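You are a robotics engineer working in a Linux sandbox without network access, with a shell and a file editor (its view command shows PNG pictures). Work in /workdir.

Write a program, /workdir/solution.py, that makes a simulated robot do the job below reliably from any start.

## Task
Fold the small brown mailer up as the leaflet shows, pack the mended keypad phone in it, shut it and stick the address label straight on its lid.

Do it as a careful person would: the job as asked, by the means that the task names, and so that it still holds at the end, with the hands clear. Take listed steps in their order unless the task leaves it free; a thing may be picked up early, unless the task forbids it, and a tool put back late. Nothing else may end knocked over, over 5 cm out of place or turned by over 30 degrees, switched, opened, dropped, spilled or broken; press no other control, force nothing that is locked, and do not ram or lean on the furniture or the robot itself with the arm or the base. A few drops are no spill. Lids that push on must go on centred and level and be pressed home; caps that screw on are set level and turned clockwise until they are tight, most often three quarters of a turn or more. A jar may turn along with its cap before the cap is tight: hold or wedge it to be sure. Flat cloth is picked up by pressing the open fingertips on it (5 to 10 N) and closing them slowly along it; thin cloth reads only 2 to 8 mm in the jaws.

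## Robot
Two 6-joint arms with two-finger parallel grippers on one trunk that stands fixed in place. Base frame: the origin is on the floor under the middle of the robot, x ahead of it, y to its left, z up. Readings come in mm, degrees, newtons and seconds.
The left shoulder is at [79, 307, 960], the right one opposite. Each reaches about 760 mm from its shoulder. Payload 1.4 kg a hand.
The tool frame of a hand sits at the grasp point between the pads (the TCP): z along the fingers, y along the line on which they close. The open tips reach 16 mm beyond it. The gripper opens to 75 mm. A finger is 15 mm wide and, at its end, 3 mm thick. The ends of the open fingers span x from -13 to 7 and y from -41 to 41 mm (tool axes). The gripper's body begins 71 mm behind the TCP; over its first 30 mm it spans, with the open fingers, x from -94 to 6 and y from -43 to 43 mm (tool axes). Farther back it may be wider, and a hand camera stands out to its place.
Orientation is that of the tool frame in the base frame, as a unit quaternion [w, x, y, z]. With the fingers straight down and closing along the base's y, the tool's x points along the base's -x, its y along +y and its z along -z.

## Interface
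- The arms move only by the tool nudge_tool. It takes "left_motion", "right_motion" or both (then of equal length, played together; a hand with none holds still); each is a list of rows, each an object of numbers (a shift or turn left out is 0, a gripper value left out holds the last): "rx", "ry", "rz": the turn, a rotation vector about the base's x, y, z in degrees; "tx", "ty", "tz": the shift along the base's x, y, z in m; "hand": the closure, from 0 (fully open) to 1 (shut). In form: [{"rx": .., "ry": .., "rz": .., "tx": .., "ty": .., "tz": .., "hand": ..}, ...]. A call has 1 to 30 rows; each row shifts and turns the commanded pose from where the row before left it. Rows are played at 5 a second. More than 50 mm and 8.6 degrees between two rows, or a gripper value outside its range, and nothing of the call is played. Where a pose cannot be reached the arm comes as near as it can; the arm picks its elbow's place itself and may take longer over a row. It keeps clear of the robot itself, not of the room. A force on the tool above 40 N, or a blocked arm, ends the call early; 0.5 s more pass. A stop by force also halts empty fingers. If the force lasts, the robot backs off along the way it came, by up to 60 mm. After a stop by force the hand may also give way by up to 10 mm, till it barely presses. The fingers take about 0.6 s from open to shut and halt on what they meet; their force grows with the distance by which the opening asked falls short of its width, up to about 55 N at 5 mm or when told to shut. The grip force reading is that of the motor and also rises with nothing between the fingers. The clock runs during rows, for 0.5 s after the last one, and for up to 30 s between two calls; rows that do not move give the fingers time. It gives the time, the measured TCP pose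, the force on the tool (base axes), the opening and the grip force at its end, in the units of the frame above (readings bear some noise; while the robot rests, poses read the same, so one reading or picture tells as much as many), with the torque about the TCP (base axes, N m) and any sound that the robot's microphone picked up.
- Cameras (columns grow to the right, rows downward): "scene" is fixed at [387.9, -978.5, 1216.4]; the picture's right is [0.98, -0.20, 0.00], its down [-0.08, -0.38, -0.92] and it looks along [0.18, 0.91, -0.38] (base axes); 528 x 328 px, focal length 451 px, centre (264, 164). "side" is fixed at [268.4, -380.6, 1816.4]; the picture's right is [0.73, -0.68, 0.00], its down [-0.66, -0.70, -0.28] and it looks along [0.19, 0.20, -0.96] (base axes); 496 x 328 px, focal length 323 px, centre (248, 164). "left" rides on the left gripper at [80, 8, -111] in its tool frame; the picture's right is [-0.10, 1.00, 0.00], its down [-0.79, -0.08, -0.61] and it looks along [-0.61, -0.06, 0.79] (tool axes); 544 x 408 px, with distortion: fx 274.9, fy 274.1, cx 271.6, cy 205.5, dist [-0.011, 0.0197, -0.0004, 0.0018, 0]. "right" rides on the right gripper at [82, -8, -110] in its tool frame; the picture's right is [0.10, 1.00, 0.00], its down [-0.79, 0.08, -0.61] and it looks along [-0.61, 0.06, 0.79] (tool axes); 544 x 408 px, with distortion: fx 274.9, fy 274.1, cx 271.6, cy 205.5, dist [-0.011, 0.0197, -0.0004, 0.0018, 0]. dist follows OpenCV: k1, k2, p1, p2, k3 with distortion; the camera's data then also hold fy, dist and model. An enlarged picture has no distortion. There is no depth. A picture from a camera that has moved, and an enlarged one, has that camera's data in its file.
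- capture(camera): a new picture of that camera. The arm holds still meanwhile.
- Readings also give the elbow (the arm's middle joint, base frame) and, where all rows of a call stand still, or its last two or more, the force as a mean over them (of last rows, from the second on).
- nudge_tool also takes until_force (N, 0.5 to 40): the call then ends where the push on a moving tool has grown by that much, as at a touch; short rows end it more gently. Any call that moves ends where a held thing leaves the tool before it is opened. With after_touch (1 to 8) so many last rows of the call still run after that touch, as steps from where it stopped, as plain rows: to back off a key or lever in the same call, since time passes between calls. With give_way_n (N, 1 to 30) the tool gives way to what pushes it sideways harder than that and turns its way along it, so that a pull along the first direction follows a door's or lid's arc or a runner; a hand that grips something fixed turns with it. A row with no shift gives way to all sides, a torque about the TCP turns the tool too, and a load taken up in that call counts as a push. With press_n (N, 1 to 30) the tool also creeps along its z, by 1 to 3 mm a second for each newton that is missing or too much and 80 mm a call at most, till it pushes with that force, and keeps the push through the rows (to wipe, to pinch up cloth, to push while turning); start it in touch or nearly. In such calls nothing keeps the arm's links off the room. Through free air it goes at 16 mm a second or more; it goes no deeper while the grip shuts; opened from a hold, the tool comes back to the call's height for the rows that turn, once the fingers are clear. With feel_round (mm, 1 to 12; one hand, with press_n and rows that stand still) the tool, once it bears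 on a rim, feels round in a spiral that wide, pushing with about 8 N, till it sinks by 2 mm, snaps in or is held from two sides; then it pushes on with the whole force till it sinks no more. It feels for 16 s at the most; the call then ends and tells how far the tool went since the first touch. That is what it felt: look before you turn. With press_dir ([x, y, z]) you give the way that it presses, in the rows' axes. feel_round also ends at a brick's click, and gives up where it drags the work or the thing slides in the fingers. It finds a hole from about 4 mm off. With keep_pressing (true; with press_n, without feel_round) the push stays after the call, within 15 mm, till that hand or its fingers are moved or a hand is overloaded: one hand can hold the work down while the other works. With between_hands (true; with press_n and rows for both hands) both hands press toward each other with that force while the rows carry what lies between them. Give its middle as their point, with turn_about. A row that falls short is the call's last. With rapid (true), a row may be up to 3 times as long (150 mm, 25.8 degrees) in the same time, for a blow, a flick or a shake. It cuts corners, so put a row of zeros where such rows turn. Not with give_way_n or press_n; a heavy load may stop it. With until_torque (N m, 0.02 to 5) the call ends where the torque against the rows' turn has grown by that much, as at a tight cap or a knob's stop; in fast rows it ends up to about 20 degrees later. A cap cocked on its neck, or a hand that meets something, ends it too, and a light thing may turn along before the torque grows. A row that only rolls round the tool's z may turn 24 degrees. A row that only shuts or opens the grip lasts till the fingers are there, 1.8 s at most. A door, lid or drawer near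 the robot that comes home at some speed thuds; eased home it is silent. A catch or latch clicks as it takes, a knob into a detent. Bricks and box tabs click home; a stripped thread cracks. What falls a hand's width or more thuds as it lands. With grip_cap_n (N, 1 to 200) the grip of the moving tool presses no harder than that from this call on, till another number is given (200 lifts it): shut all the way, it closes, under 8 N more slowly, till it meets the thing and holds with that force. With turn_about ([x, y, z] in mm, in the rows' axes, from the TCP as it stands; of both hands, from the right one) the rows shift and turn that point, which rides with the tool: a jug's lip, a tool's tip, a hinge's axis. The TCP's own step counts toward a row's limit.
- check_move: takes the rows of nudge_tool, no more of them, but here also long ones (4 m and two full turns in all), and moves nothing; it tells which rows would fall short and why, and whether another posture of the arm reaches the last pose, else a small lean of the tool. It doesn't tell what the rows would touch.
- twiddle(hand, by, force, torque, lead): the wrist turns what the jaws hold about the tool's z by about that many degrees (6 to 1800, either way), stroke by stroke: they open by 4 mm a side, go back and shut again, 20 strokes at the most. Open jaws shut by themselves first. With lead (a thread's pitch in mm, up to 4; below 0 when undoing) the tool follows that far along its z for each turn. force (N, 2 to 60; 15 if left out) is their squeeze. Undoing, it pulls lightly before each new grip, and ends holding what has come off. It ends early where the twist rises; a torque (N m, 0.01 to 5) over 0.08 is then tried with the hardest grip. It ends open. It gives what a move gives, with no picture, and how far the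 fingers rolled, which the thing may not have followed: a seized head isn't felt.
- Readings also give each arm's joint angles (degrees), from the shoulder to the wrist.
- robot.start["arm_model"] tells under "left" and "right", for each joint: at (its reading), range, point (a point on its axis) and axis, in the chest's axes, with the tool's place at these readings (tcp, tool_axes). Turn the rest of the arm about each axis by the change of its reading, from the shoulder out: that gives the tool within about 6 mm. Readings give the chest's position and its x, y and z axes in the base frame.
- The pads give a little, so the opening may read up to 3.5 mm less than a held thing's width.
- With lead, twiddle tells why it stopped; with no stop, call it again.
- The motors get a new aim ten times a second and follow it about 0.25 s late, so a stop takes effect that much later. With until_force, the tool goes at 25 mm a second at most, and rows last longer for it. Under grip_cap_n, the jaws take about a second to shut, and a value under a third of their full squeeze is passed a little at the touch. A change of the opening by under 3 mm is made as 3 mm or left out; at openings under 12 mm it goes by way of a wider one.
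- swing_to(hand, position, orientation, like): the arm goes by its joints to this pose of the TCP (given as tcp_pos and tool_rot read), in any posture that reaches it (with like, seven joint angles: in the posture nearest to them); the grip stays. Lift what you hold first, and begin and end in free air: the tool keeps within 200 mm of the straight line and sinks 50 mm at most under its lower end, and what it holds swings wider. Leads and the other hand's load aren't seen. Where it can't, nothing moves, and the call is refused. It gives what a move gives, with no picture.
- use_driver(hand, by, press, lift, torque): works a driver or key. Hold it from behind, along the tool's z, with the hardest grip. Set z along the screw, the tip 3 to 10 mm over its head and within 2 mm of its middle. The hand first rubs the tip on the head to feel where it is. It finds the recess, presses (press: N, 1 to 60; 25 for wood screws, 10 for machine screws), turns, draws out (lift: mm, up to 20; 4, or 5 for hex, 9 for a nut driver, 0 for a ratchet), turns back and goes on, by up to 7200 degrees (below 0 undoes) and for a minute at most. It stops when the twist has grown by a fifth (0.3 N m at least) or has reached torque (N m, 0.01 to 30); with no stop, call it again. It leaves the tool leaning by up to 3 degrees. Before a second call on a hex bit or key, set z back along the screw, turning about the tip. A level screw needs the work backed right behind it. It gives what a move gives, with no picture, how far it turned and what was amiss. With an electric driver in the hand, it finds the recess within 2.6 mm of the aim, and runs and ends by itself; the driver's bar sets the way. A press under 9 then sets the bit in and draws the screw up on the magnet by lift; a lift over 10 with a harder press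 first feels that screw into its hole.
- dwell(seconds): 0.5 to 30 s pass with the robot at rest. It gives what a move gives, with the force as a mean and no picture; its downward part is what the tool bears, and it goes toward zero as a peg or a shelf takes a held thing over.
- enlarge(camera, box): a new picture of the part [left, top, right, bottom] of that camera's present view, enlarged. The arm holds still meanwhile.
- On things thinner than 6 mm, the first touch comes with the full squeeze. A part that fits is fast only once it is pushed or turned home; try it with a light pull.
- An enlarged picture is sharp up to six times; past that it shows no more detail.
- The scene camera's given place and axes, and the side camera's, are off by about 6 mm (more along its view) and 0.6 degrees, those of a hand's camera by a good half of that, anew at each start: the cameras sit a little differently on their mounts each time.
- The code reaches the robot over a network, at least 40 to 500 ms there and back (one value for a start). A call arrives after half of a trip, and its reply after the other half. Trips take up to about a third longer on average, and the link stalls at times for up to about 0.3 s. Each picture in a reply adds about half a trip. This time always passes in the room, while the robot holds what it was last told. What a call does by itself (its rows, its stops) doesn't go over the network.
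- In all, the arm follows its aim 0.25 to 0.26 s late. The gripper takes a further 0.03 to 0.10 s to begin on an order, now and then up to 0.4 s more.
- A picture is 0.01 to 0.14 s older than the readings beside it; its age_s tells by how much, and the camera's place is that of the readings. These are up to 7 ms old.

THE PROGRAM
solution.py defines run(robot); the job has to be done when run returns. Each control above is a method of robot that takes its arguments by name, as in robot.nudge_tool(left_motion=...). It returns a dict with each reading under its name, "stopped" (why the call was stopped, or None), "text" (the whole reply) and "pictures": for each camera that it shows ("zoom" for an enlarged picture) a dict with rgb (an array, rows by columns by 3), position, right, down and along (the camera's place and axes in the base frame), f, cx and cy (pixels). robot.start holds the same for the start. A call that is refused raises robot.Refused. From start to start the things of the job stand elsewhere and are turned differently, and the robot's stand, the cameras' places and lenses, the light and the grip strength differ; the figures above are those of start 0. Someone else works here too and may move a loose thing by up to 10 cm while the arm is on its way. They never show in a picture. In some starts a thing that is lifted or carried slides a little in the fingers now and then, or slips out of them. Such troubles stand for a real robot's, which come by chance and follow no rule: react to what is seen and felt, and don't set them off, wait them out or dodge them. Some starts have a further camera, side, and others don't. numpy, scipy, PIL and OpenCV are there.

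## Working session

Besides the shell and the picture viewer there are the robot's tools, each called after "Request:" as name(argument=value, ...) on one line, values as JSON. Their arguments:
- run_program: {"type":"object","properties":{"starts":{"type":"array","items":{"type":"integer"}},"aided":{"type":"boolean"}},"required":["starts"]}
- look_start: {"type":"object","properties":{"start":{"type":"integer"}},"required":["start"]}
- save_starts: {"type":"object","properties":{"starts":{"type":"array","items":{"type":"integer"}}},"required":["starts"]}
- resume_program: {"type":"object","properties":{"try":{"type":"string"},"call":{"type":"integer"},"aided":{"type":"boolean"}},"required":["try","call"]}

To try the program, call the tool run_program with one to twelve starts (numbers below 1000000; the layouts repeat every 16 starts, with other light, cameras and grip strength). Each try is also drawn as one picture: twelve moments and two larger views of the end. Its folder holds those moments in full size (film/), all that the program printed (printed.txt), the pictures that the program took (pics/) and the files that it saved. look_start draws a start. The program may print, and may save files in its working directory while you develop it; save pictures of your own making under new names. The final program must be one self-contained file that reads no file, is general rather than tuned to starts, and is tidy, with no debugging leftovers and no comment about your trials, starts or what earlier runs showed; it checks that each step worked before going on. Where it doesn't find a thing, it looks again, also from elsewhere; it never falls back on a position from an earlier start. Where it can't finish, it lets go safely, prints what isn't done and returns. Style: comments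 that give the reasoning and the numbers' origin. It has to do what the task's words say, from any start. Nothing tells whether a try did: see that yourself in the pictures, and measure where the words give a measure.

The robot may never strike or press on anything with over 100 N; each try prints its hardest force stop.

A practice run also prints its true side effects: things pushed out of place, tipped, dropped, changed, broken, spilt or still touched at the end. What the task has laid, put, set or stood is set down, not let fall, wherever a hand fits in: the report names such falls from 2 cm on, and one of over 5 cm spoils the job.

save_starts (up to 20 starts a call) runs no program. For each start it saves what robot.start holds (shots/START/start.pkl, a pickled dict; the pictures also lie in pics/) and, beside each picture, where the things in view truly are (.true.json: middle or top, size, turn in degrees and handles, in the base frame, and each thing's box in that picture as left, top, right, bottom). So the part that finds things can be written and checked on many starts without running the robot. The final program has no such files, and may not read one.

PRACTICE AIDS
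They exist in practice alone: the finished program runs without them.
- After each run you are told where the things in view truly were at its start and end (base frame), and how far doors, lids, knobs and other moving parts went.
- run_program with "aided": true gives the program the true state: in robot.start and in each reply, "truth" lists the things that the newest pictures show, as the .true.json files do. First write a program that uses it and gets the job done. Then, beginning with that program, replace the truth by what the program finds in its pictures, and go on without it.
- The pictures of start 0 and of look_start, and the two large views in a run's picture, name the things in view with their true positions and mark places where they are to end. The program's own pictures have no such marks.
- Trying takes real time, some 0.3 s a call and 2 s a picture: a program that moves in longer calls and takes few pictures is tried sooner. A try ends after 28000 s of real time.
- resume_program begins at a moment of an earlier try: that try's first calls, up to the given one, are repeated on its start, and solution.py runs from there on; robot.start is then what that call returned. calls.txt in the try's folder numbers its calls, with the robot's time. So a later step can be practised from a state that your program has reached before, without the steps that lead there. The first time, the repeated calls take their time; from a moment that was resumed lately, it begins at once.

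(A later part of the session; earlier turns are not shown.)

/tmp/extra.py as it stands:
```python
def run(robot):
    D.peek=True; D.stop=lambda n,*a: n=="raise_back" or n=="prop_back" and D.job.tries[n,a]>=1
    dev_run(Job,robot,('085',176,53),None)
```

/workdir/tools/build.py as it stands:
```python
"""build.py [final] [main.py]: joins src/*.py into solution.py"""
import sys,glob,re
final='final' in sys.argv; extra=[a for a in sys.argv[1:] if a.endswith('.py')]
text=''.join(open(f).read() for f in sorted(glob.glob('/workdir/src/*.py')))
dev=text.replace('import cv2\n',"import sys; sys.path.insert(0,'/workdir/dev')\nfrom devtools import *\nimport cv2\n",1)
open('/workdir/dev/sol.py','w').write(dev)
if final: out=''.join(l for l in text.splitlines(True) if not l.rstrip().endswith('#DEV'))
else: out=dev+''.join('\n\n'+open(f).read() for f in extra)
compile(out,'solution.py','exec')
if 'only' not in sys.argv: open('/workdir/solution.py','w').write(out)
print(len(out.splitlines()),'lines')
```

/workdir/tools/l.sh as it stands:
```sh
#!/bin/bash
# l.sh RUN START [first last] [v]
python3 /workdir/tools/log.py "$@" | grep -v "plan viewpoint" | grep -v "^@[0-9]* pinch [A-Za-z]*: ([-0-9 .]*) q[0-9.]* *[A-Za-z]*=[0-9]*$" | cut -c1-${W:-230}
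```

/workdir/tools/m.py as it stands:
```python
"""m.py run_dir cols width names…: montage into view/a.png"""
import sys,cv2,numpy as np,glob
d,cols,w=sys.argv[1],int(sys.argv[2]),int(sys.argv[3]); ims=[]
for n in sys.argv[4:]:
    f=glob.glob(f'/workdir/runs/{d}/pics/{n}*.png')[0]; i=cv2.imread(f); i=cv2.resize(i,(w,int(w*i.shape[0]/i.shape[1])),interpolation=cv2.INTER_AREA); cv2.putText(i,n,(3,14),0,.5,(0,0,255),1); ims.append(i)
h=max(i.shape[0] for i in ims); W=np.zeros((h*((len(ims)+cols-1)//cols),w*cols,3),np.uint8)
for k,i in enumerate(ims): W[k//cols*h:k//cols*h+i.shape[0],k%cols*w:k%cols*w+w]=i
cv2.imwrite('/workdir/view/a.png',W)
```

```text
truly, at the end (base frame, mm): small brown mailer middle [414.0, -1.0, 741.0], turned -87.0 degrees; small brown mailer inside top [418.0, -1.0, 743.0], turned -87.0 degrees; address label middle [414.0, -21.0, 789.0], turned -87.0 degrees; label feeder middle [412.0, -417.0, 777.0], turned -77.0 degrees; small brown mailer left wall top middle [409.0, 89.0, 790.0], turned to 80.4 degrees (shut 90.0, open 0.0); small brown mailer left front ear middle [378.0, 87.0, 765.0], turned to 89.5 degrees (shut 90.0, open 0.0); small brown mailer right wall top middle [418.0, -91.0, 790.0], turned to 81.4 degrees (shut 90.0, open 0.0); small brown mailer left outer wall middle [409.0, 92.0, 766.0], turned to 89.5 degrees (shut 90.0, open 0.0); small brown mailer right front ear middle [387.0, -93.0, 765.0], turned to 89.5 degrees (shut 90.0, open 0.0); small brown mailer left inner wall middle [409.0, 85.0, 767.0], turned to 98.7 degrees (shut 90.0, open 0.0); small brown mailer left lid wing middle [409.0, 81.0, 770.0], turned to 88.7 degrees (shut 90.0, open 0.0); small brown mailer right outer wall middle [418.0, -95.0, 766.0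], turned to 89.5 degrees (shut 90.0, open 0.0); small brown mailer left back ear middle [439.0, 90.0, 764.0], turned to 89.5 degrees (shut 90.0, open 0.0); small brown mailer right inner wall middle [418.0, -88.0, 767.0], turned to 97.6 degrees (shut 90.0, open 0.0); small brown mailer right lid wing middle [418.0, -83.0, 770.0], turned to 88.7 degrees (shut 90.0, open 0.0); small brown mailer right back ear middle [448.0, -90.0, 764.0], turned to 89.5 degrees (shut 90.0, open 0.0)
truly, parts that move: small brown mailer left front ear turns from 90 (shut) to 0 (open) degrees: -0 at the start, -11.5 to 148.8 on the way, 89.5 at the end; small brown mailer left outer wall turns from 90 (shut) to 0 (open) degrees: -0 at the start, -0.1 to 90.7 on the way, 89.5 at the end; small brown mailer left wall top turns from 90 (shut) to 0 (open) degrees: 0 at the start, 0 to 90.2 on the way, 80.4 at the end; small brown mailer left inner wall turns from 90 (shut) to 0 (open) degrees: 0 at the start, 0 to 111.1 on the way, 98.7 at the end; small brown mailer front wall turns from 90 (shut) to 0 (open) degrees: 0 at the start, 0 to 140 on the way, 89.2 at the end; small brown mailer left back ear turns from 90 (shut) to 0 (open) degrees: 0 at the start, 0 to 142.5 on the way, 89.5 at the end; small brown mailer right front ear turns from 90 (shut) to 0 (open) degrees: -0 at the start, -11.5 to 144.5 on the way, 89.5 at the end; small brown mailer right inner wall turns from 90 (shut) to 0 (open) degrees: 0 at the start, -0.1 to 109.8 on the way, 97.6 at the end
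Done.

start 3215: the program ran to its end; ended at 1620 s after 674 calls; force stops 2, the hardest at 56 N; side effects: none; picture: runs/088_start3215/film.png
truly, at the start (base frame, mm): small brown mailer middle [423.0, 125.0, 741.0], turned -49.0 degrees; mended keypad phone middle [395.0, 320.0, 748.0], turned 30.0 degrees; small brown mailer inside top [426.0, 127.0, 743.0], turned -49.0 degrees; address label middle [458.0, -235.0, 815.0], turned -91.0 degrees; small brown mailer left wall top middle [327.0, 233.0, 741.0], turned to 0.0 degrees (shut 90.0, open 0.0); small brown mailer left inner wall middle [309.0, 253.0, 741.0], turned to 0.0 degrees (shut 90.0, open 0.0); small brown mailer left outer wall middle [345.0, 213.0, 741.0], turned to -0.0 degrees (shut 90.0, open 0.0); small brown mailer left front ear middle [290.0, 159.0, 741.0], turned to -0.0 degrees (shut 90.0, open 0.0); small brown mailer left back ear middle [405.0, 260.0, 741.0], turned to 0.0 degrees (shut 90.0, open 0.0); small brown mailer front wall middle [364.0, 73.0, 741.0], turned to 0.0 degrees (shut 90.0, open 0.0); small brown mailer left lid wing middle [474.0, 302.0, 741.0], turned to 0.0 degrees (shut 90.0, open 0.0); small brown mailer back wall middle [481.0, 176.0, 741.0], turned to -0.0 degrees (shut 90.0, open 0.0); small brown mailer lid middle [538.0, 227.0, 741.0], turned to -0.0 degrees (shut 90.0, open 0.0); label feeder middle [496.0, -236.0, 777.0], turned -91.0 degrees; small brown mailer right outer wall middle [500.0, 37.0, 741.0], turned to -0.0 degrees (shut 90.0, open 0.0); small brown mailer right front ear middle [440.0, -11.0, 741.0], turned to -0.0 degrees (shut 90.0, open 0.0)
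truly, at the end (base frame, mm): small brown mailer middle [409.0, 71.0, 741.0], turned -81.0 degrees; mended keypad phone middle [407.0, 73.0, 751.0], turned -82.0 degrees; small brown mailer inside top [413.0, 71.0, 743.0], turned -81.0 degrees; address label middle [413.0, 54.0, 789.0], turned -82.0 degrees; label feeder middle [496.0, -236.0, 777.0], turned -91.0 degrees; small brown mailer left wall top middle [395.0, 160.0, 790.0], turned to 79.7 degrees (shut 90.0, open 0.0); small brown mailer left outer wall middle [394.0, 163.0, 766.0], turned to 89.5 degrees (shut 90.0, open 0.0); small brown mailer left front ear middle [364.0, 154.0, 765.0], turned to 89.5 degrees (shut 90.0, open 0.0); small brown mailer left inner wall middle [395.0, 156.0, 767.0], turned to 99.4 degrees (shut 90.0, open 0.0); small brown mailer left lid wing middle [396.0, 152.0, 770.0], turned to 88.7 degrees (shut 90.0, open 0.0); small brown mailer left back ear middle [425.0, 164.0, 764.0], turned to 89.5 degrees (shut 90.0, open 0.0); small brown mailer right wall top middle [424.0, -18.0, 790.0], turned to 82.3 degrees (shut 90.0, open 0.0); small brown mailer right front ear middle [393.0, -23.0, 765.0], turned to 89.5 degrees (shut 90.0, open 0.0); small brown mailer right outer wall middle [424.0, -22.0, 766.0], turned to 89.5 degrees (shut 90.0, open 0.0); small brown mailer right inner wall middle [423.0, -15.0, 767.0], turned to 96.8 degrees (shut 90.0, open 0.0); small brown mailer lid middle [410.0, 71.0, 787.0], turned to 91.2 degrees (shut 90.0, open 0.0)
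truly, parts that move: small brown mailer left wall top turns from 90 (shut) to 0 (open) degrees: 0 at the start, -0.1 to 81.5 on the way, 79.7 at the end; small brown mailer left inner wall turns from 90 (shut) to 0 (open) degrees: 0 at the start, -0.1 to 126.6 on the way, 99.4 at the end; small brown mailer left outer wall turns from 90 (shut) to 0 (open) degrees: -0 at the start, -0.1 to 90.7 on the way, 89.5 at the end; small brown mailer left front ear turns from 90 (shut) to 0 (open) degrees: -0 at the start, -13 to 150.7 on the way, 89.5 at the end; small brown mailer left back ear turns from 90 (shut) to 0 (open) degrees: 0 at the start, 0 to 144.4 on the way, 89.5 at the end; small brown mailer front wall turns from 90 (shut) to 0 (open) degrees: 0 at the start, -0.1 to 140.8 on the way, 89.2 at the end; small brown mailer left lid wing turns from 90 (shut) to 0 (open) degrees: 0 at the start, -4.9 to 145.1 on the way, 88.7 at the end; small brown mailer back wall turns from 90 (shut) to 0 (open) degrees: -0 at the start, -0 to 127.7 on the way, 91.3 at the end
Looking again: the phone is not in the hand
Looking again: stopped in row 2 (right hand): the force on the tool passed its limit at 40 N
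Looking again: stopped in row 3 (right hand): the force on the tool passed its limit at 56 N
Done.
```

View /workdir/runs/088_start3209/film.png

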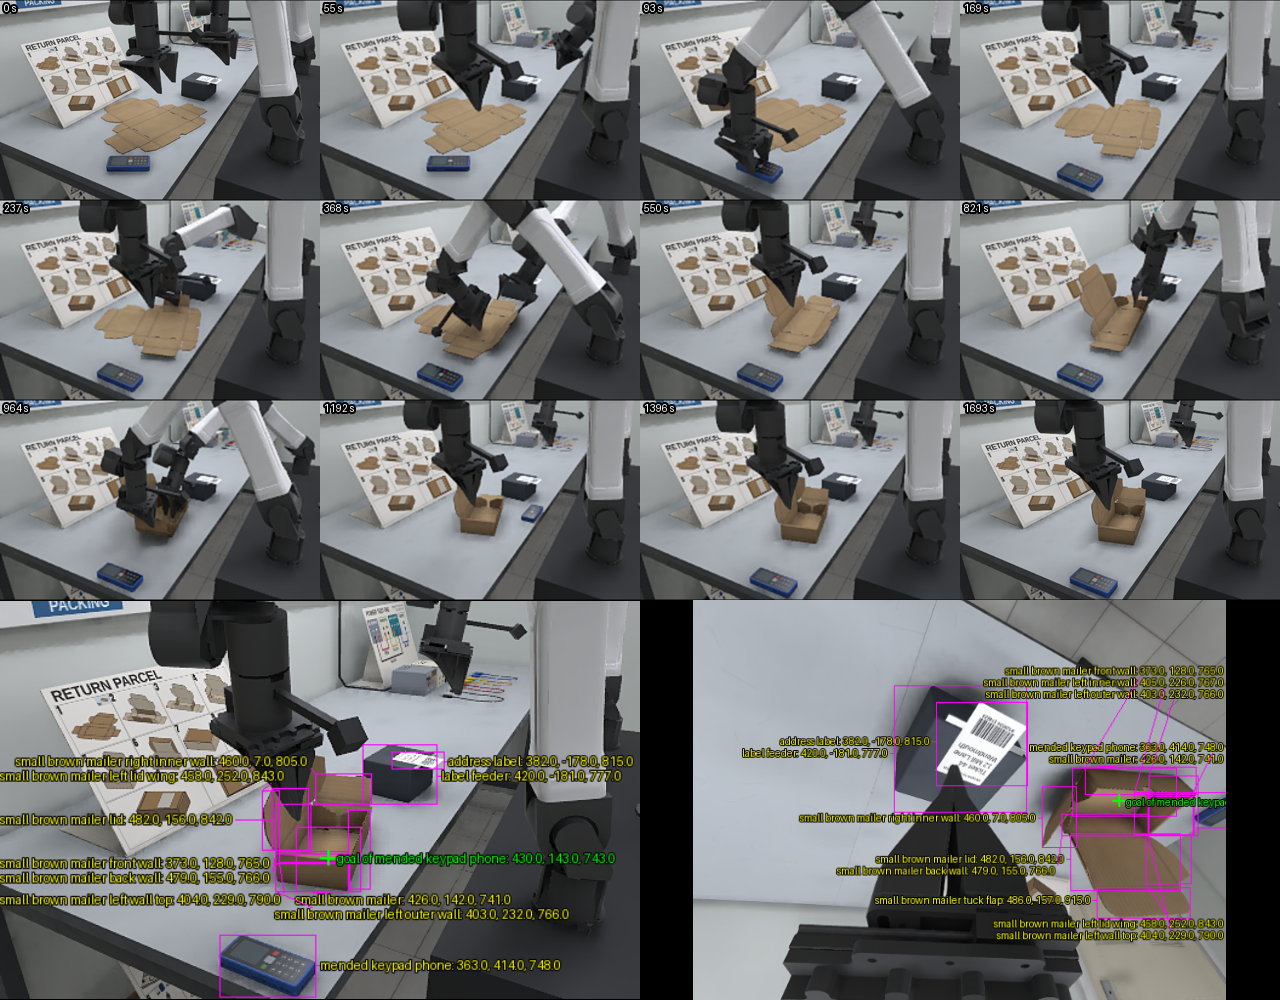

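```bash
cd /workdir && cp solution.py /tmp/final_v3.py; ls runs/088_start3209/pics | grep png | tail -30 | tr '\n' ' '; tail -25 runs/088_start3209/calls.txt | cut -c1-150; ls -d runs/*start9 runs/*start41 runs/*start25 runs/*start57 2>/dev/null | tail; cat src/40_room.py
```

```text
526_left.png 535_left.png 537_left.png 538_right.png 548_left.png 549_right.png 558_left.png 559_right.png 584_left.png 585_right.png 588_left.png 598_left.png 600_left.png 601_right.png 610_left.png 611_right.png 614_left.png 623_left.png 625_left.png 626_right.png 660_left.png 661_right.png 694_left.png 695_right.png 728_left.png 729_right.png 761_left.png 762_right.png 795_left.png 796_right.png 711 1656.7 s nudge_tool
712 1657.7 s nudge_tool
713 1658.7 s nudge_tool
714 1660.2 s nudge_tool
715 1661.3 s nudge_tool
716 1662.3 s nudge_tool
717 1663.3 s nudge_tool
718 1664.3 s nudge_tool
719 1665.4 s nudge_tool
720 1666.4 s nudge_tool
721 1667.4 s nudge_tool
722 1668.5 s nudge_tool
723 1669.5 s nudge_tool
724 1670.5 s nudge_tool
725 1671.5 s nudge_tool
726 1673.1 s nudge_tool
727 1674.1 s nudge_tool
728 1675.1 s nudge_tool
729 1676.6 s nudge_tool
730 1678.6 s nudge_tool
731 1680.4 s nudge_tool
732 1686.1 s nudge_tool
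733 1686.2 s capture
734 1686.5 s capture
735 1692.5 s nudge_tool
runs/069_start9
runs/070_start9
runs/071_start9
runs/080_start41
runs/081_start41
runs/082_start41
runs/083_start41
runs/dry_start9


# ---------------------------------------------------------------------------------------------------- clearance
AHEAD = rot(EZ, -90)  # the mailer's axes when its front faces the robot
UPRIGHT = axes(-EZ, -EY)  # fingers down, closing along X, the camera toward the mailer's front


def hand_turn(side, angles):
    """The tool's rotation in the mailer's axes, for arrays of (lean, back, spin).

    From UPRIGHT, spin swings the camera to the hand's own side, lean tips the wrist to that side, and back tips
    it toward the mailer's front.
    """
    lean, back, spin = np.moveaxis(np.asarray(angles, float), -1, 0)
    return turned("XYZ", back, side * lean, side * spin) @ UPRIGHT


def hand_tilt(side, tilt, azimuth, spin=0):
    """The rotation that tips the wrist toward an azimuth (0: the front, 90: its own side), both fingertips level."""
    return turned("ZXZ", side * azimuth, tilt, side * spin) @ UPRIGHT


def posture(arm, T):
    """Closed-form inverse kinematics for whole arrays of poses, with the link lengths of the arm model.

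    Gives the degrees that are left to the nearest joint limit, and points along wrist, forearm and upper arm.
    """
    upper, fore, wrist_link, s = 264.0, 252.2, 74.0, -arm.side
    shoulder, R = np.array([60, 300 * s, 960.0]), T[..., :3, :3]
    wrist = R @ (-44, 0, -166.3) + T[..., :3, 3] - shoulder
    x, z, outward = R[..., 0], R[..., 2], unit(wrist * (1, 1, 0))
    pitch = np.arctan2((z * outward).sum(-1), z[..., 2]) % (2 * np.pi)
    along = outward * np.sin(pitch)[..., None] + EZ * np.cos(pitch)[..., None]
    across = outward * np.cos(pitch)[..., None] - EZ * np.sin(pitch)[..., None]
    knuckle = wrist - wrist_link * along
    r, h = (knuckle * outward).sum(-1) - 20, knuckle[..., 2]
    bend = np.arccos(np.clip((r * r + h * h - upper ** 2 - fore ** 2) / (2 * upper * fore), -1, 1))
    lift = np.arctan2(r, h) - np.arctan2(fore * np.sin(bend), upper + fore * np.cos(bend))
    q = np.stack([-s * np.arctan2(wrist[..., 1], wrist[..., 0]), lift, bend + 13.76 * RAD,
                  pitch - lift - bend - 13.76 * RAD, np.arccos(np.clip(-s * (z * np.cross(EZ, outward)).sum(-1), -1, 1)),
                  np.arctan2((x * np.cross(-s * z, across)).sum(-1), (x * across).sum(-1))], -1)
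    margin = np.minimum(q - arm.chain.limits[:, 0], arm.chain.limits[:, 1] - q).min(-1) / RAD
    margin = np.minimum(margin, (upper + fore - np.hypot(r, h)) / 2)
    elbow = outward * (20 + upper * np.sin(lift))[..., None] + EZ * upper * np.cos(lift)[..., None]
    points = [wrist - across * 45, wrist - across * 70] + [knuckle + (elbow - knuckle) * t for t in np.linspace(0, 1, 6)]
    return margin, np.stack(points + [elbow * t for t in (0.75, 0.5, 0.25, 0)], -2) + shoulder


def hand_spheres():
    """The shut hand as spheres: centre, radius, the finger it moves with (-1, 0, 1), and the gap it should keep."""
    spheres = []
    for finger in (-1, 1):
        for z in (13, 5, -5, -17, -30, -44, -60):  # a finger thickens toward its root, and its -x side slopes out
            r = 1.5 + (16 - z) * 0.1
            back = -5 if z > 10 else -13 - max(0, 4 - z) * 1.05
            spheres += [(x, finger * r, z, r + 1, finger, 3 * (z < -10))
                        for x in np.linspace(6 - r, back + r, int(max(2, (6 - back) / max(2 * r, 8) + 1)))]
    spheres += [(x, y, -85, 15, 0, 6) for x in (-80, -56, -32, -8) for y in (-30, -10, 10, 30)]  # rail
    spheres += [(-44, 0, z, 31, 0, 10) for z in (-110, -135, -160, -185)]  # motor
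    spheres += [(x, 0, -113, 7, 0, 12) for x in (0, 20, 40, 60)] + [(88, 0, -120, 22, 0, 8)]  # camera on its stalk
    return np.array(spheres)


HAND = hand_spheres()
RADIUS = np.r_[HAND[:, 3], 33, 33, 42, [40] * 9]  # the hand's spheres, then those of the arm
KEEP = np.r_[HAND[:, 5], [12] * 12]  # 0 marks the fingertips
FINGER = np.r_[HAND[:, 4] != 0, [False] * 12]


def body(arm, T, opening):
    """The centres of the arm's spheres at the poses T, and the margin to its joint limits."""
    margin, links = posture(arm, T)
    local = HAND[:, :3] + np.asarray(opening, float)[..., None, None] / 2 * HAND[:, 4:5] * EY
    return np.concatenate([local @ np.swapaxes(T[..., :3, :3], -1, -2) + T[..., None, :3, 3], links], -2), margin


def shunned(radius):
    """How far a sphere has to stay from the other arm: the robot refuses to come closer, above all at its wrists."""
    return radius + np.where(radius > 32, 15, 8)


def apart(a, b):
    """The room left between two arms, whose spheres are at a and b at the same moments."""
    return (np.linalg.norm(a[:, :, None] - b[:, None], axis=-1) - shunned(RADIUS) - shunned(RADIUS)[:, None]).min()


def swept(arm, T, opening):
    """The space that an arm takes up over the poses T: a search tree for each size of sphere."""
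    centres = body(arm, np.asarray(T), opening)[0].reshape(-1, len(RADIUS), 3)
    sizes = (0, 5, 10, 15, 22, 33, 42)
    return [(cKDTree(centres[:, (RADIUS > low) & (RADIUS <= high)].reshape(-1, 3)), shunned(high))
            for low, high in zip(sizes, sizes[1:])]


def block_gap(points, block):
    T, half = block
    return np.linalg.norm(np.maximum(np.abs(apply(inv(T), points)) - half, 0), axis=-1)


class Room:
    """What is known of the things on the bench, and the search for hand poses that keep clear of them."""

    def __init__(self):
        self.M = None  # the mailer's pose
        self.angles = dict.fromkeys(CREASES, 0.0)
        self.cramp = 0.0  # the mm of room that the plans made so far lack
        self.blocks = {"trunk": (pose(None, (0, 0, 426)), np.array([TRUNK, 900, 426]))}  # pose and half sizes

    def state(self, **changes):
        return {**self.angles, **changes}

    def all_but(self, *names):
        return {name: block for name, block in self.blocks.items() if name not in names}

    def spot(self, name, x, y, off, changes):
        """The point `off` mm off the outer face of a panel, at (x, y) of the flat blank, in the mailer's frame."""
        return apply(frames(self.state(**changes))[name], (x, y, -CARD - off))

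    def card_gaps(self, points, angles):
        """The distances from points to each panel that does not lie on the bench."""
        for name, F in frames(angles).items():
            if F[2, 2] < 0.999 or abs(F[2, 3]) > CARD:
                p = apply(inv(self.M @ F), points)
                yield name, np.hypot(np.maximum(PANELS[name].outline.distance(p), 0),
                                     np.maximum(np.abs(p[..., 2] + CARD / 2) - CARD / 2, 0))

    def gaps(self, arm, T, opening, states=None, touch=(), other=()):
        """Spare room of each candidate path T[n], by what limits it. states: the creases at each pose of the paths.

        The fingers may meet the panels in `touch`; `other` is the space swept by the other arm.
        """
        centres, margin = body(arm, T, opening)
        need = RADIUS + KEEP
        gaps = {"reach": (margin - 6).min(-1) * 1.5, "bench": (centres[..., 2] - TABLE - need)[..., KEEP > 0].min((1, 2))}
        if arm.cargo is not None:
            points = arm.cargo @ np.swapaxes(T[..., :3, :3], -1, -2) + T[..., None, :3, 3]
            gaps["cargo"] = np.min([gap for _, gap in self.card_gaps(points, self.angles)]
                                   + [block_gap(points, block) for block in self.blocks.values()], 0).min((1, 2)) - 10
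        camera = centres[..., len(HAND) - 1:len(HAND), :]  # the one part of the hand that can meet its own upper arm
        gaps["own arm"] = np.linalg.norm(camera - centres[..., -5:, :], axis=-1).min((1, 2)) - 100
        for name, block in self.blocks.items():
            gaps[name] = (block_gap(centres, block) - need - 10).min((1, 2))
        states = [] if self.M is None else states or [self.angles]
        for k, angles in enumerate(states):
            points = centres[:, k:k + 1] if len(states) == centres.shape[1] else centres
            for name, gap in self.card_gaps(points, angles):
                gap = gap - need
                gap = np.where(KEEP == 0, 99, gap + 12 * FINGER) if name in touch else gap + 8 * (KEEP == 0)
                gaps[name] = np.minimum(gaps.get(name, 99), gap.min((1, 2)))
        for tree, radius in other:
            gap = (tree.query(centres, distance_upper_bound=130)[0] - radius - shunned(RADIUS)).min((1, 2))
            gaps["other arm"] = np.minimum(gaps.get("other arm", 99), gap)
        return gaps

    def spare(self, *arguments, **options):
        return np.min(list(self.gaps(*arguments, **options).values()), 0)

    def best(self, arm, make, like, span, opening, states=None, touch=(), other=(), pull=6):
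        """Searches like +- span for the numbers whose path make(x), in the mailer's frame, has the most room.

        10 mm to spare are enough; beyond that, numbers near `like` win. Gives the path and the numbers.
        """
        like, span, rng = np.array(like, float), np.array(span, float), np.random.default_rng(0)
        tries = np.vstack([0 * like, rng.uniform(-1, 1, (160, len(like))) * (span > 0)])
        for generation in range(5):
            if generation == 0 and self.spare(arm, self.M @ make(like[None]), opening, states, touch, other)[0] >= 10:
                kept = tries[:1]
                break
            spare = self.spare(arm, self.M @ make(like + tries * span), opening, states, touch, other)
            kept = tries[np.argsort(pull * np.sqrt((tries ** 2).mean(1)) - np.minimum(spare, 10))[:10]]
            noise = rng.normal(0, 0.25 * 0.7 ** generation, (80, len(like)))
            tries = np.vstack([kept, np.clip(np.repeat(kept, 8, 0) + noise, -1, 1) * (span > 0)])
        x = like + kept[0] * span
        path = make(x[None])
        gaps = {name: gap[0] for name, gap in self.gaps(arm, self.M @ path, opening, states, touch, other).items()}
        dev_plan(self, arm, x, gaps)  #DEV
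        self.cramp += max(0, -min(gaps.values()))
        if min(gaps.values()) < -15 or gaps["reach"] < -6:
            raise Failed(f"no room for the {arm.name} hand ({min(gaps, key=gaps.get)})")
        return path[0], x
```

```bash
cd /workdir && ls runs/088_start3209/pics | grep png | tail -44 | head -16 | tr '\n' ' '; python3 tools/m.py 088_start3209 5 256 $(ls runs/088_start3209/pics | grep 'right.png' | tail -15 | sed 's/.png//')
```

```text
499_left.png 500_right.png 504_left.png 505_right.png 507_left.png 508_right.png 510_left.png 511_right.png 516_left.png 517_right.png 519_left.png 520_right.png 522_left.png 523_right.png 526_left.png 535_left.png 
```

View /workdir/view/a.png

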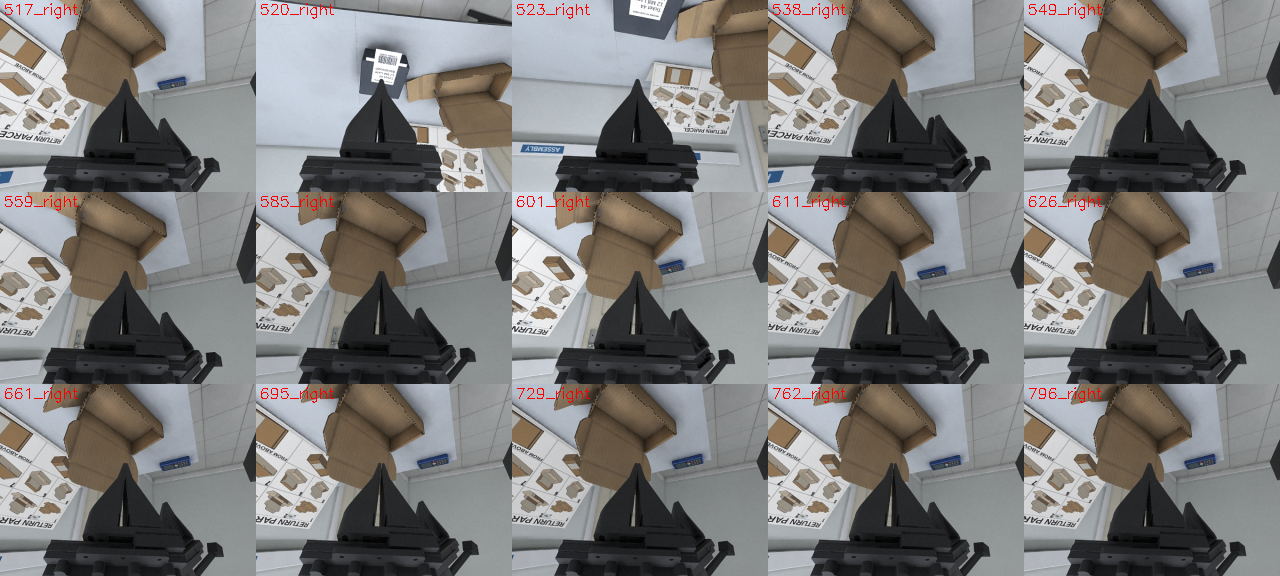

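```bash
cd /workdir && cat tools/go.sh; tools/go.sh 'D.stop=lambda n,*a: (setattr(D,"peek",n=="roll_side" and a==(1,)) or n=="pack" or D.job.tries[n,a]>=3 and n!="pinch")'; tail -5 solution.py | cut -c1-200
```

```text
#!/bin/bash
# go.sh 'setup code' [ck tuple] [first]
cd /workdir; printf 'def run(robot):\n    %s\n    dev_run(Job,robot,%s,%s)\n' "${1:-pass}" "${2:-None}" "${3:-None}" > /tmp/extra.py; python3 tools/build.py /tmp/extra.py
2691 lines


def run(robot):
    D.stop=lambda n,*a: (setattr(D,"peek",n=="roll_side" and a==(1,)) or n=="pack" or D.job.tries[n,a]>=3 and n!="pinch")
    dev_run(Job,robot,None,None)
```

Request:
run_program(starts=[3209,3225,3241], aided=true)

```text
start 3209: the program ran to its end; ended at 1214 s after 554 calls; force stops 1, the hardest at 40 N; side effects: none; picture: runs/089_start3209/film.png
truly, at the start (base frame, mm): small brown mailer middle [444.0, 127.0, 741.0], turned -108.0 degrees; mended keypad phone middle [413.0, 360.0, 748.0], turned -151.0 degrees; small brown mailer inside top [447.0, 126.0, 743.0], turned -108.0 degrees; address label middle [382.0, -178.0, 815.0], turned -95.0 degrees; small brown mailer left front ear middle [406.0, 259.0, 741.0], turned to -0.0 degrees (shut 90.0, open 0.0); small brown mailer right front ear middle [335.0, 44.0, 741.0], turned to -0.0 degrees (shut 90.0, open 0.0); small brown mailer front wall middle [370.0, 152.0, 741.0], turned to 0.0 degrees (shut 90.0, open 0.0); small brown mailer right inner wall middle [390.0, -36.0, 741.0], turned to 0.0 degrees (shut 90.0, open 0.0); small brown mailer right wall top middle [398.0, -10.0, 741.0], turned to 0.0 degrees (shut 90.0, open 0.0); small brown mailer left outer wall middle [480.0, 239.0, 741.0],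 turned to 0.0 degrees (shut 90.0, open 0.0); small brown mailer left wall top middle [489.0, 265.0, 741.0], turned to 0.0 degrees (shut 90.0, open 0.0); small brown mailer right outer wall middle [407.0, 16.0, 741.0], turned to 0.0 degrees (shut 90.0, open 0.0); small brown mailer left inner wall middle [497.0, 290.0, 741.0], turned to 0.0 degrees (shut 90.0, open 0.0); label feeder middle [420.0, -181.0, 777.0], turned -95.0 degrees; small brown mailer left back ear middle [552.0, 211.0, 741.0], turned to 0.0 degrees (shut 90.0, open 0.0); small brown mailer right back ear middle [481.0, -4.0, 741.0], turned to 0.0 degrees (shut 90.0, open 0.0)
truly, at the end (base frame, mm): small brown mailer middle [463.0, 99.0, 741.0], turned -77.0 degrees; mended keypad phone middle [403.0, 414.0, 748.0], turned 180.0 degrees; small brown mailer inside top [467.0, 100.0, 743.0], turned -77.0 degrees; address label middle [382.0, -178.0, 815.0], turned -95.0 degrees; label feeder middle [420.0, -181.0, 777.0], turned -95.0 degrees; small brown mailer left lid wing middle [495.0, 209.0, 843.0], turned to -1.4 degrees (shut 90.0, open 0.0); small brown mailer left wall top middle [442.0, 187.0, 790.0], turned to 77.8 degrees (shut 90.0, open 0.0); small brown mailer left front ear middle [412.0, 180.0, 764.0], turned to 89.5 degrees (shut 90.0, open 0.0); small brown mailer left outer wall middle [442.0, 190.0, 766.0], turned to 89.5 degrees (shut 90.0, open 0.0); small brown mailer left inner wall middle [443.0, 183.0, 767.0], turned to 101.2 degrees (shut 90.0, open 0.0); small brown mailer left back ear middle [472.0, 194.0, 764.0], turned to 89.5 degrees (shut 90.0, open 0.0); small brown mailer tuck flap middle [519.0, 112.0, 915.0], turned to 0.2 degrees (shut 90.0, open 0.0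); small brown mailer lid middle [517.0, 112.0, 842.0], turned to -0.8 degrees (shut 90.0, open 0.0); small brown mailer front wall middle [410.0, 87.0, 765.0], turned to 89.4 degrees (shut 90.0, open 0.0); small brown mailer right front ear middle [453.0, 5.0, 764.0], turned to 89.5 degrees (shut 90.0, open 0.0); small brown mailer right wall top middle [483.0, 11.0, 790.0], turned to 81.4 degrees (shut 90.0, open 0.0)
truly, parts that move: small brown mailer left front ear turns from 90 (shut) to 0 (open) degrees: -0 at the start, -10 to 148.6 on the way, 89.5 at the end; small brown mailer right front ear turns from 90 (shut) to 0 (open) degrees: -0 at the start, -10 to 150 on the way, 89.5 at the end; small brown mailer front wall turns from 90 (shut) to 0 (open) degrees: 0 at the start, 0 to 139.3 on the way, 89.4 at the end; small brown mailer right inner wall turns from 90 (shut) to 0 (open) degrees: 0 at the start, -0.1 to 99.9 on the way, 97.6 at the end; small brown mailer right wall top turns from 90 (shut) to 0 (open) degrees: 0 at the start, -0.1 to 98.6 on the way, 81.4 at the end; small brown mailer left outer wall turns from 90 (shut) to 0 (open) degrees: 0 at the start, -0.4 to 90.6 on the way, 89.5 at the end; small brown mailer left wall top turns from 90 (shut) to 0 (open) degrees: 0 at the start, -0.1 to 79.6 on the way, 77.8 at the end; small brown mailer right outer wall turns from 90 (shut) to 0 (open) degrees: 0 at the start, -0.1 to 90.8 on the way, 89.5 at the end
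Looking again: stopped in row 7 (left hand): the force on the tool passed its limit at 40 N
Not done: the phone is not packed, the lid is not shut, the label is not on the lid

start 3225: the program ran to its end; ended at 1456 s after 625 calls; force stops 0; side effects: none; picture: runs/089_start3225/film.png
truly, at the start (base frame, mm): small brown mailer middle [444.0, 127.0, 741.0], turned -108.0 degrees; mended keypad phone middle [413.0, 360.0, 748.0], turned -151.0 degrees; small brown mailer inside top [447.0, 126.0, 743.0], turned -108.0 degrees; address label middle [382.0, -178.0, 815.0], turned -95.0 degrees; small brown mailer right front ear middle [335.0, 44.0, 741.0], turned to -0.0 degrees (shut 90.0, open 0.0); small brown mailer left front ear middle [406.0, 259.0, 741.0], turned to -0.0 degrees (shut 90.0, open 0.0); small brown mailer right inner wall middle [390.0, -36.0, 741.0], turned to 0.0 degrees (shut 90.0, open 0.0); small brown mailer front wall middle [370.0, 152.0, 741.0], turned to 0.0 degrees (shut 90.0, open 0.0); small brown mailer right wall top middle [398.0, -10.0, 741.0], turned to 0.0 degrees (shut 90.0, open 0.0); small brown mailer right outer wall middle [407.0, 16.0, 741.0], turned to 0.0 degrees (shut 90.0, open 0.0); small brown mailer left outer wall middle [480.0, 239.0, 741.0], turned to 0.0 degrees (shut 90.0, open 0.0); label feeder middle [420.0, -181.0, 777.0], turned -95.0 degrees; small brown mailer left wall top middle [489.0, 265.0, 741.0], turned to 0.0 degrees (shut 90.0, open 0.0); small brown mailer left inner wall middle [497.0, 290.0, 741.0], turned to 0.0 degrees (shut 90.0, open 0.0); small brown mailer right back ear middle [481.0, -4.0, 741.0], turned to 0.0 degrees (shut 90.0, open 0.0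); small brown mailer left back ear middle [552.0, 211.0, 741.0], turned to 0.0 degrees (shut 90.0, open 0.0)
truly, at the end (base frame, mm): small brown mailer middle [427.0, 129.0, 741.0], turned -74.0 degrees; mended keypad phone middle [317.0, -23.0, 748.0], turned 89.0 degrees; small brown mailer inside top [431.0, 130.0, 743.0], turned -74.0 degrees; address label middle [382.0, -178.0, 815.0], turned -95.0 degrees; label feeder middle [420.0, -181.0, 777.0], turned -95.0 degrees; small brown mailer left lid wing middle [454.0, 239.0, 843.0], turned to 0.9 degrees (shut 90.0, open 0.0); small brown mailer left wall top middle [403.0, 215.0, 790.0], turned to 78.2 degrees (shut 90.0, open 0.0); small brown mailer left outer wall middle [402.0, 219.0, 766.0], turned to 89.5 degrees (shut 90.0, open 0.0); small brown mailer left front ear middle [373.0, 207.0, 764.0], turned to 89.5 degrees (shut 90.0, open 0.0); small brown mailer left inner wall middle [404.0, 212.0, 767.0], turned to 100.8 degrees (shut 90.0, open 0.0); small brown mailer left back ear middle [433.0, 224.0, 764.0], turned to 89.5 degrees (shut 90.0, open 0.0); small brown mailer tuck flap middle [483.0, 144.0, 915.0], turned to 0.1 degrees (shut 90.0, open 0.0); small brown mailer lid middle [481.0, 144.0, 842.0], turned to -0.8 degrees (shut 90.0, open 0.0); small brown mailer front wall middle [375.0, 114.0, 765.0], turned to 89.4 degrees (shut 90.0, open 0.0); small brown mailer back wall middle [480.0, 143.0, 766.0], turned to 89.3 degrees (shut 90.0, open 0.0); small brown mailer right front ear middle [422.0, 33.0, 764.0], turned to 89.5 degrees (shut 90.0, open 0.0)
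truly, parts that move: small brown mailer right front ear turns from 90 (shut) to 0 (open) degrees: -0 at the start, -8.3 to 151.7 on the way, 89.5 at the end; small brown mailer left front ear turns from 90 (shut) to 0 (open) degrees: -0 at the start, -8.3 to 150.7 on the way, 89.5 at the end; small brown mailer right inner wall turns from 90 (shut) to 0 (open) degrees: 0 at the start, 0 to 100.8 on the way, 98.5 at the end; small brown mailer front wall turns from 90 (shut) to 0 (open) degrees: 0 at the start, 0 to 138.5 on the way, 89.4 at the end; small brown mailer right wall top turns from 90 (shut) to 0 (open) degrees: 0 at the start, -0.1 to 98.5 on the way, 80.5 at the end; small brown mailer right outer wall turns from 90 (shut) to 0 (open) degrees: 0 at the start, -0.1 to 90.8 on the way, 89.5 at the end; small brown mailer left outer wall turns from 90 (shut) to 0 (open) degrees: 0 at the start, -0.1 to 91.1 on the way, 89.5 at the end; small brown mailer left wall top turns from 90 (shut) to 0 (open) degrees: 0 at the start, -0.1 to 80.3 on the way, 78.2 at the end
Looking again: the phone is not where it was
Looking again: the phone is not in the hand
Not done: the phone is not packed, the lid is not shut, the label is not on the lid

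start 3241: the program ran to its end; ended at 1288 s after 615 calls; force stops 0; side effects: none; picture: runs/089_start3241/film.png
truly, at the start (base frame, mm): small brown mailer middle [444.0, 127.0, 741.0], turned -108.0 degrees; mended keypad phone middle [413.0, 360.0, 748.0], turned -151.0 degrees; small brown mailer inside top [447.0, 126.0, 743.0], turned -108.0 degrees; address label middle [382.0, -178.0, 815.0], turned -95.0 degrees; small brown mailer left front ear middle [406.0, 259.0, 741.0], turned to -0.0 degrees (shut 90.0, open 0.0); small brown mailer front wall middle [370.0, 152.0, 741.0], turned to 0.0 degrees (shut 90.0, open 0.0); small brown mailer left outer wall middle [480.0, 239.0, 741.0], turned to 0.0 degrees (shut 90.0, open 0.0); small brown mailer left wall top middle [489.0, 265.0, 741.0], turned to 0.0 degrees (shut 90.0, open 0.0); label feeder middle [420.0, -181.0, 777.0], turned -95.0 degrees; small brown mailer left inner wall middle [497.0, 290.0, 741.0], turned to 0.0 degrees (shut 90.0, open 0.0); small brown mailer right front ear middle [335.0, 44.0, 741.0], turned to -0.0 degrees (shut 90.0, open 0.0); small brown mailer left back ear middle [552.0, 211.0, 741.0], turned to 0.0 degrees (shut 90.0, open 0.0); small brown mailer right outer wall middle [407.0, 16.0, 741.0], turned to 0.0 degrees (shut 90.0, open 0.0); small brown mailer back wall middle [518.0, 103.0, 741.0], turned to -0.0 degrees (shut 90.0, open 0.0); small brown mailer right wall top middle [398.0, -10.0, 741.0], turned to 0.0 degrees (shut 90.0, open 0.0); small brown mailer right inner wall middle [390.0, -36.0, 741.0], turned to 0.0 degrees (shut 90.0, open 0.0)
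truly, at the end (base frame, mm): small brown mailer middle [430.0, 132.0, 741.0], turned -73.0 degrees; mended keypad phone middle [362.0, 413.0, 748.0], turned -180.0 degrees; small brown mailer inside top [434.0, 134.0, 743.0], turned -73.0 degrees; address label middle [382.0, -178.0, 815.0], turned -95.0 degrees; label feeder middle [420.0, -181.0, 777.0], turned -95.0 degrees; small brown mailer left lid wing middle [456.0, 244.0, 843.0], turned to -1.3 degrees (shut 90.0, open 0.0); small brown mailer left wall top middle [404.0, 219.0, 790.0], turned to 78.8 degrees (shut 90.0, open 0.0); small brown mailer left outer wall middle [403.0, 222.0, 766.0], turned to 89.5 degrees (shut 90.0, open 0.0); small brown mailer left front ear middle [375.0, 210.0, 765.0], turned to 89.5 degrees (shut 90.0, open 0.0); small brown mailer left inner wall middle [405.0, 215.0, 767.0], turned to 100.2 degrees (shut 90.0, open 0.0); small brown mailer left back ear middle [434.0, 228.0, 765.0], turned to 89.5 degrees (shut 90.0, open 0.0); small brown mailer tuck flap middle [486.0, 149.0, 915.0], turned to -0.0 degrees (shut 90.0, open 0.0); small brown mailer lid middle [484.0, 149.0, 842.0], turned to -0.7 degrees (shut 90.0, open 0.0); small brown mailer front wall middle [379.0, 117.0, 765.0], turned to 89.2 degrees (shut 90.0, open 0.0); small brown mailer back wall middle [483.0, 148.0, 766.0], turned to 89.1 degrees (shut 90.0, open 0.0); small brown mailer right front ear middle [427.0, 37.0, 765.0], turned to 89.4 degrees (shut 90.0, open 0.0)
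truly, parts that move: small brown mailer left front ear turns from 90 (shut) to 0 (open) degrees: -0 at the start, -12.7 to 150.4 on the way, 89.5 at the end; small brown mailer front wall turns from 90 (shut) to 0 (open) degrees: 0 at the start, 0 to 140.6 on the way, 89.2 at the end; small brown mailer left outer wall turns from 90 (shut) to 0 (open) degrees: 0 at the start, -0.1 to 90.9 on the way, 89.5 at the end; small brown mailer left wall top turns from 90 (shut) to 0 (open) degrees: 0 at the start, 0 to 80.6 on the way, 78.8 at the end; small brown mailer left inner wall turns from 90 (shut) to 0 (open) degrees: 0 at the start, 0 to 127.1 on the way, 100.2 at the end; small brown mailer right front ear turns from 90 (shut) to 0 (open) degrees: -0 at the start, -12.7 to 151.7 on the way, 89.4 at the end; small brown mailer left back ear turns from 90 (shut) to 0 (open) degrees: 0 at the start, 0 to 145.4 on the way, 89.5 at the end; small brown mailer right outer wall turns from 90 (shut) to 0 (open) degrees: 0 at the start, -0.1 to 90.8 on the way, 89.4 at the end
Looking again: the right arm does not reach
Not done: the phone is not packed, the lid is not shut, the label is not on the lid
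```

```bash
cd /workdir; for S in 3209 3225 3241; do echo == $S; W=330 tools/l.sh 089 $S | awk '/roll_side -1/{f=1} f' | tail -14; done
```

```text
== 3209
@405 roll_side -1: plan left trunk -13; plan right reach -30; station [388.8 124.7 -87.8] 18.0 -> ((11.5), ([410, 100, -67])) 14; way 29; (409 99 -67.)  <Lin=23(18!)>
@416 roll_side -1: plan left trunk -14; plan right reach -9; !left the tool; !meet the other arm; !click; (407 88 -66.) Lout=90 Rbear=81 back=87 front=87 Lin=0 Lbear=0 Lfear=0
@469 lift_side 1: plan right feeder -11; plan right tuck -12; plan right reach -8; (404 90 -64.) Rout=33 Rtop=-5
@498 roll_side 1: plan plan_rail left reach -15; plan right feeder -18; plan right label -19; station [404.5 90 -64.4] inf -> ((11.9), ([450, 100, -79])) 14; way 41; (445 99 -79.) 
@509 roll_side 1: plan right feeder -18; plan right label -21; plan plan_rail left reach -30; !click; (451 100 -77.) Rout=90 Rin=0 Rbear=0 Rfear=0 Rtop=0 END #554 t1214 wall1240 cpu290;
== 3225
@408 roll_side -1: plan right reach -26; plan left trunk -8; !left the tool; !click; (427 88 -83.) Lout=90 back=87 front=86 Lin=0 Lbear=0 Lfear=0
@456 pinch Rin: plan pinch right Rwing -26; station [426.7 87.9 -82.8] inf -> ((14.0), ([410, 160, -73])) 14; move phone [320 415 30]; !left the tool; FAILED the phone is not in the hand; (426 86 -83.)  phone found [353.2 399.3 -0.4];
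@480 pinch Rin: plan pinch right tuck -25; station [425.6 86.1 -82.9] inf -> ((14.0), ([410, 160, -73])) 14; move phone [320 415 30]; phone lies [-2.1 -0.3 -0.2]; (425 86 -83.) 
@496 pinch Rin: plan pinch right Rwing -25; station [425 86 -82.8] inf -> ((14.0), ([410, 160, -73])) 14; no place for the phone -6 0; way 21; (411 158 -74.) Rfear=86
@507 pinch Rin: plan pinch right feeder -9; move phone [305 -20 -90]; phone lies [2.3 0.7 0.1]; (411 157 -74.) 
@523 pinch Rin: plan pinch right tuck -9; (410 161 -73.) Rin=27
@536 lift_side 1: plan right feeder -23; plan right tuck -16; plan right reach -15; (409 164 -73.) Rbear=82 Rin=24 Rout=45 <Rin=24(18!)>
@564 roll_side 1: plan right feeder -23; plan right label -14; plan plan_rail left reach -43; station [408.5 163.6 -72.6] 14.0 -> ((10.0), ([410, 130, -76])) 14; way 48; (410 130 -76.)  <Rin=24(18!)>
@575 roll_side 1: plan right feeder -23; plan right lid -14; plan right label -14; !left the tool; !click; (417 128 -74.) Rout=90 Rin=0 Rbear=0 Rfear=0 Rtop=0 END #625 t1456 wall1409 cpu294;
== 3241
@403 roll_side -1: plan right reach -27; plan left trunk -34; !left the tool; !click; (441 95 -80.) Lout=90 Rfear=90 back=86 front=86 Lin=0 Lbear=0 Lfear=0
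@451 lift_side 1: plan right feeder -23; plan right reach -9; plan right label -9; station [441.1 95.2 -80.3] inf -> ((20.8), ([390, 190, -58])) 14; move phone [305 -20 -90]; phone lies [-1.5 0.3 0.6]; (440 96 -80.) 
@467 lift_side 1: plan right feeder -23; plan right reach -9; plan right label -25; station [440.4 95.8 -80.4] inf -> ((20.8), ([390, 190, -58])) 14; way 27; (394 188 -58.) Rwing=-4 Rtop=0
@478 lift_side 1: plan right feeder -24; plan right reach -12; plan right label -9; (393 187 -58.) Rfear=87 Rin=22 Rout=41 Rwing=0 <Rin=22(17!)>
@502 roll_side 1: plan right feeder -23; plan right label -12; plan plan_rail left reach -43; station [393.3 186.9 -58.4] 20.0 -> ((10.0), ([410, 130, -76])) 14; move phone [395 415 0]; phone lies [1.2 0.7 -0.2]; (393 187 -58.) Rwing=-4 <Rin=22(17!)>
@519 roll_side 1: plan right feeder -23; plan right lid -13; plan plan_rail left reach -40; station [393 187 -58.4] 20.0 -> ((10.0), ([410, 130, -76])) 14; way 64; (410 132 -76.) Rwing=0
@530 roll_side 1: plan right feeder -23; plan right lid -14; plan right label -13; move phone [350 415 0]; phone lies [0.7 -0.1 0.2]; (410 132 -76.)  <Rin=22(17!)>
@547 roll_side 1: plan right feeder -23; plan right label -13; plan plan_rail left reach -43; !left the tool; !click; (421 134 -73.) Rout=90 Rin=0 Rbear=0 Rfear=0 END #615 t1288 wall1291 cpu291;
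```

```bash
cd /workdir && python3 tools/m.py 088_start3209 4 320 558_left 559_right 584_left 585_right 625_left 626_right 660_left 661_right 694_left 695_right 795_left 796_right; cat src/20_card.py | sed -n 55,81p
```

```text
CREASES = list(PANELS)[1:]


def side_creases(side, *angles):
    """Names the angles of a side's outer wall, wall top, inner wall and two ears."""
    return {LETTER[side] + name: angle for name, angle in zip(("out", "top", "in", "fear", "bear"), angles)}


LATCHED = {side: {**side_creases(side, 90, 80, 99, 88, 88), "front": 89, "back": 89} for side in LETTER}
SPRUNG = {side: side_creases(side, 60, 35, 75) for side in LETTER}  # rolled over, but the tabs have not caught


def latched(angles, side):
    outer, top, inner = (angles[LETTER[side] + name] for name in ("out", "top", "in"))
    return outer > 82 and top + inner > 165


def frames(angles):
    """For each panel, the pose that takes a point of the flat blank to the mailer's frame.

    The angle "tilt" rocks the whole mailer about the front crease.
    """
    out = {"base": about((0, -54, -CARD), EX, angles.get("tilt", 0))}
    for name in CREASES:
        panel = PANELS[name]
        out[name] = out[panel.parent] @ about(panel.hinge, panel.axis, angles.get(name, 0))
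    return out
```

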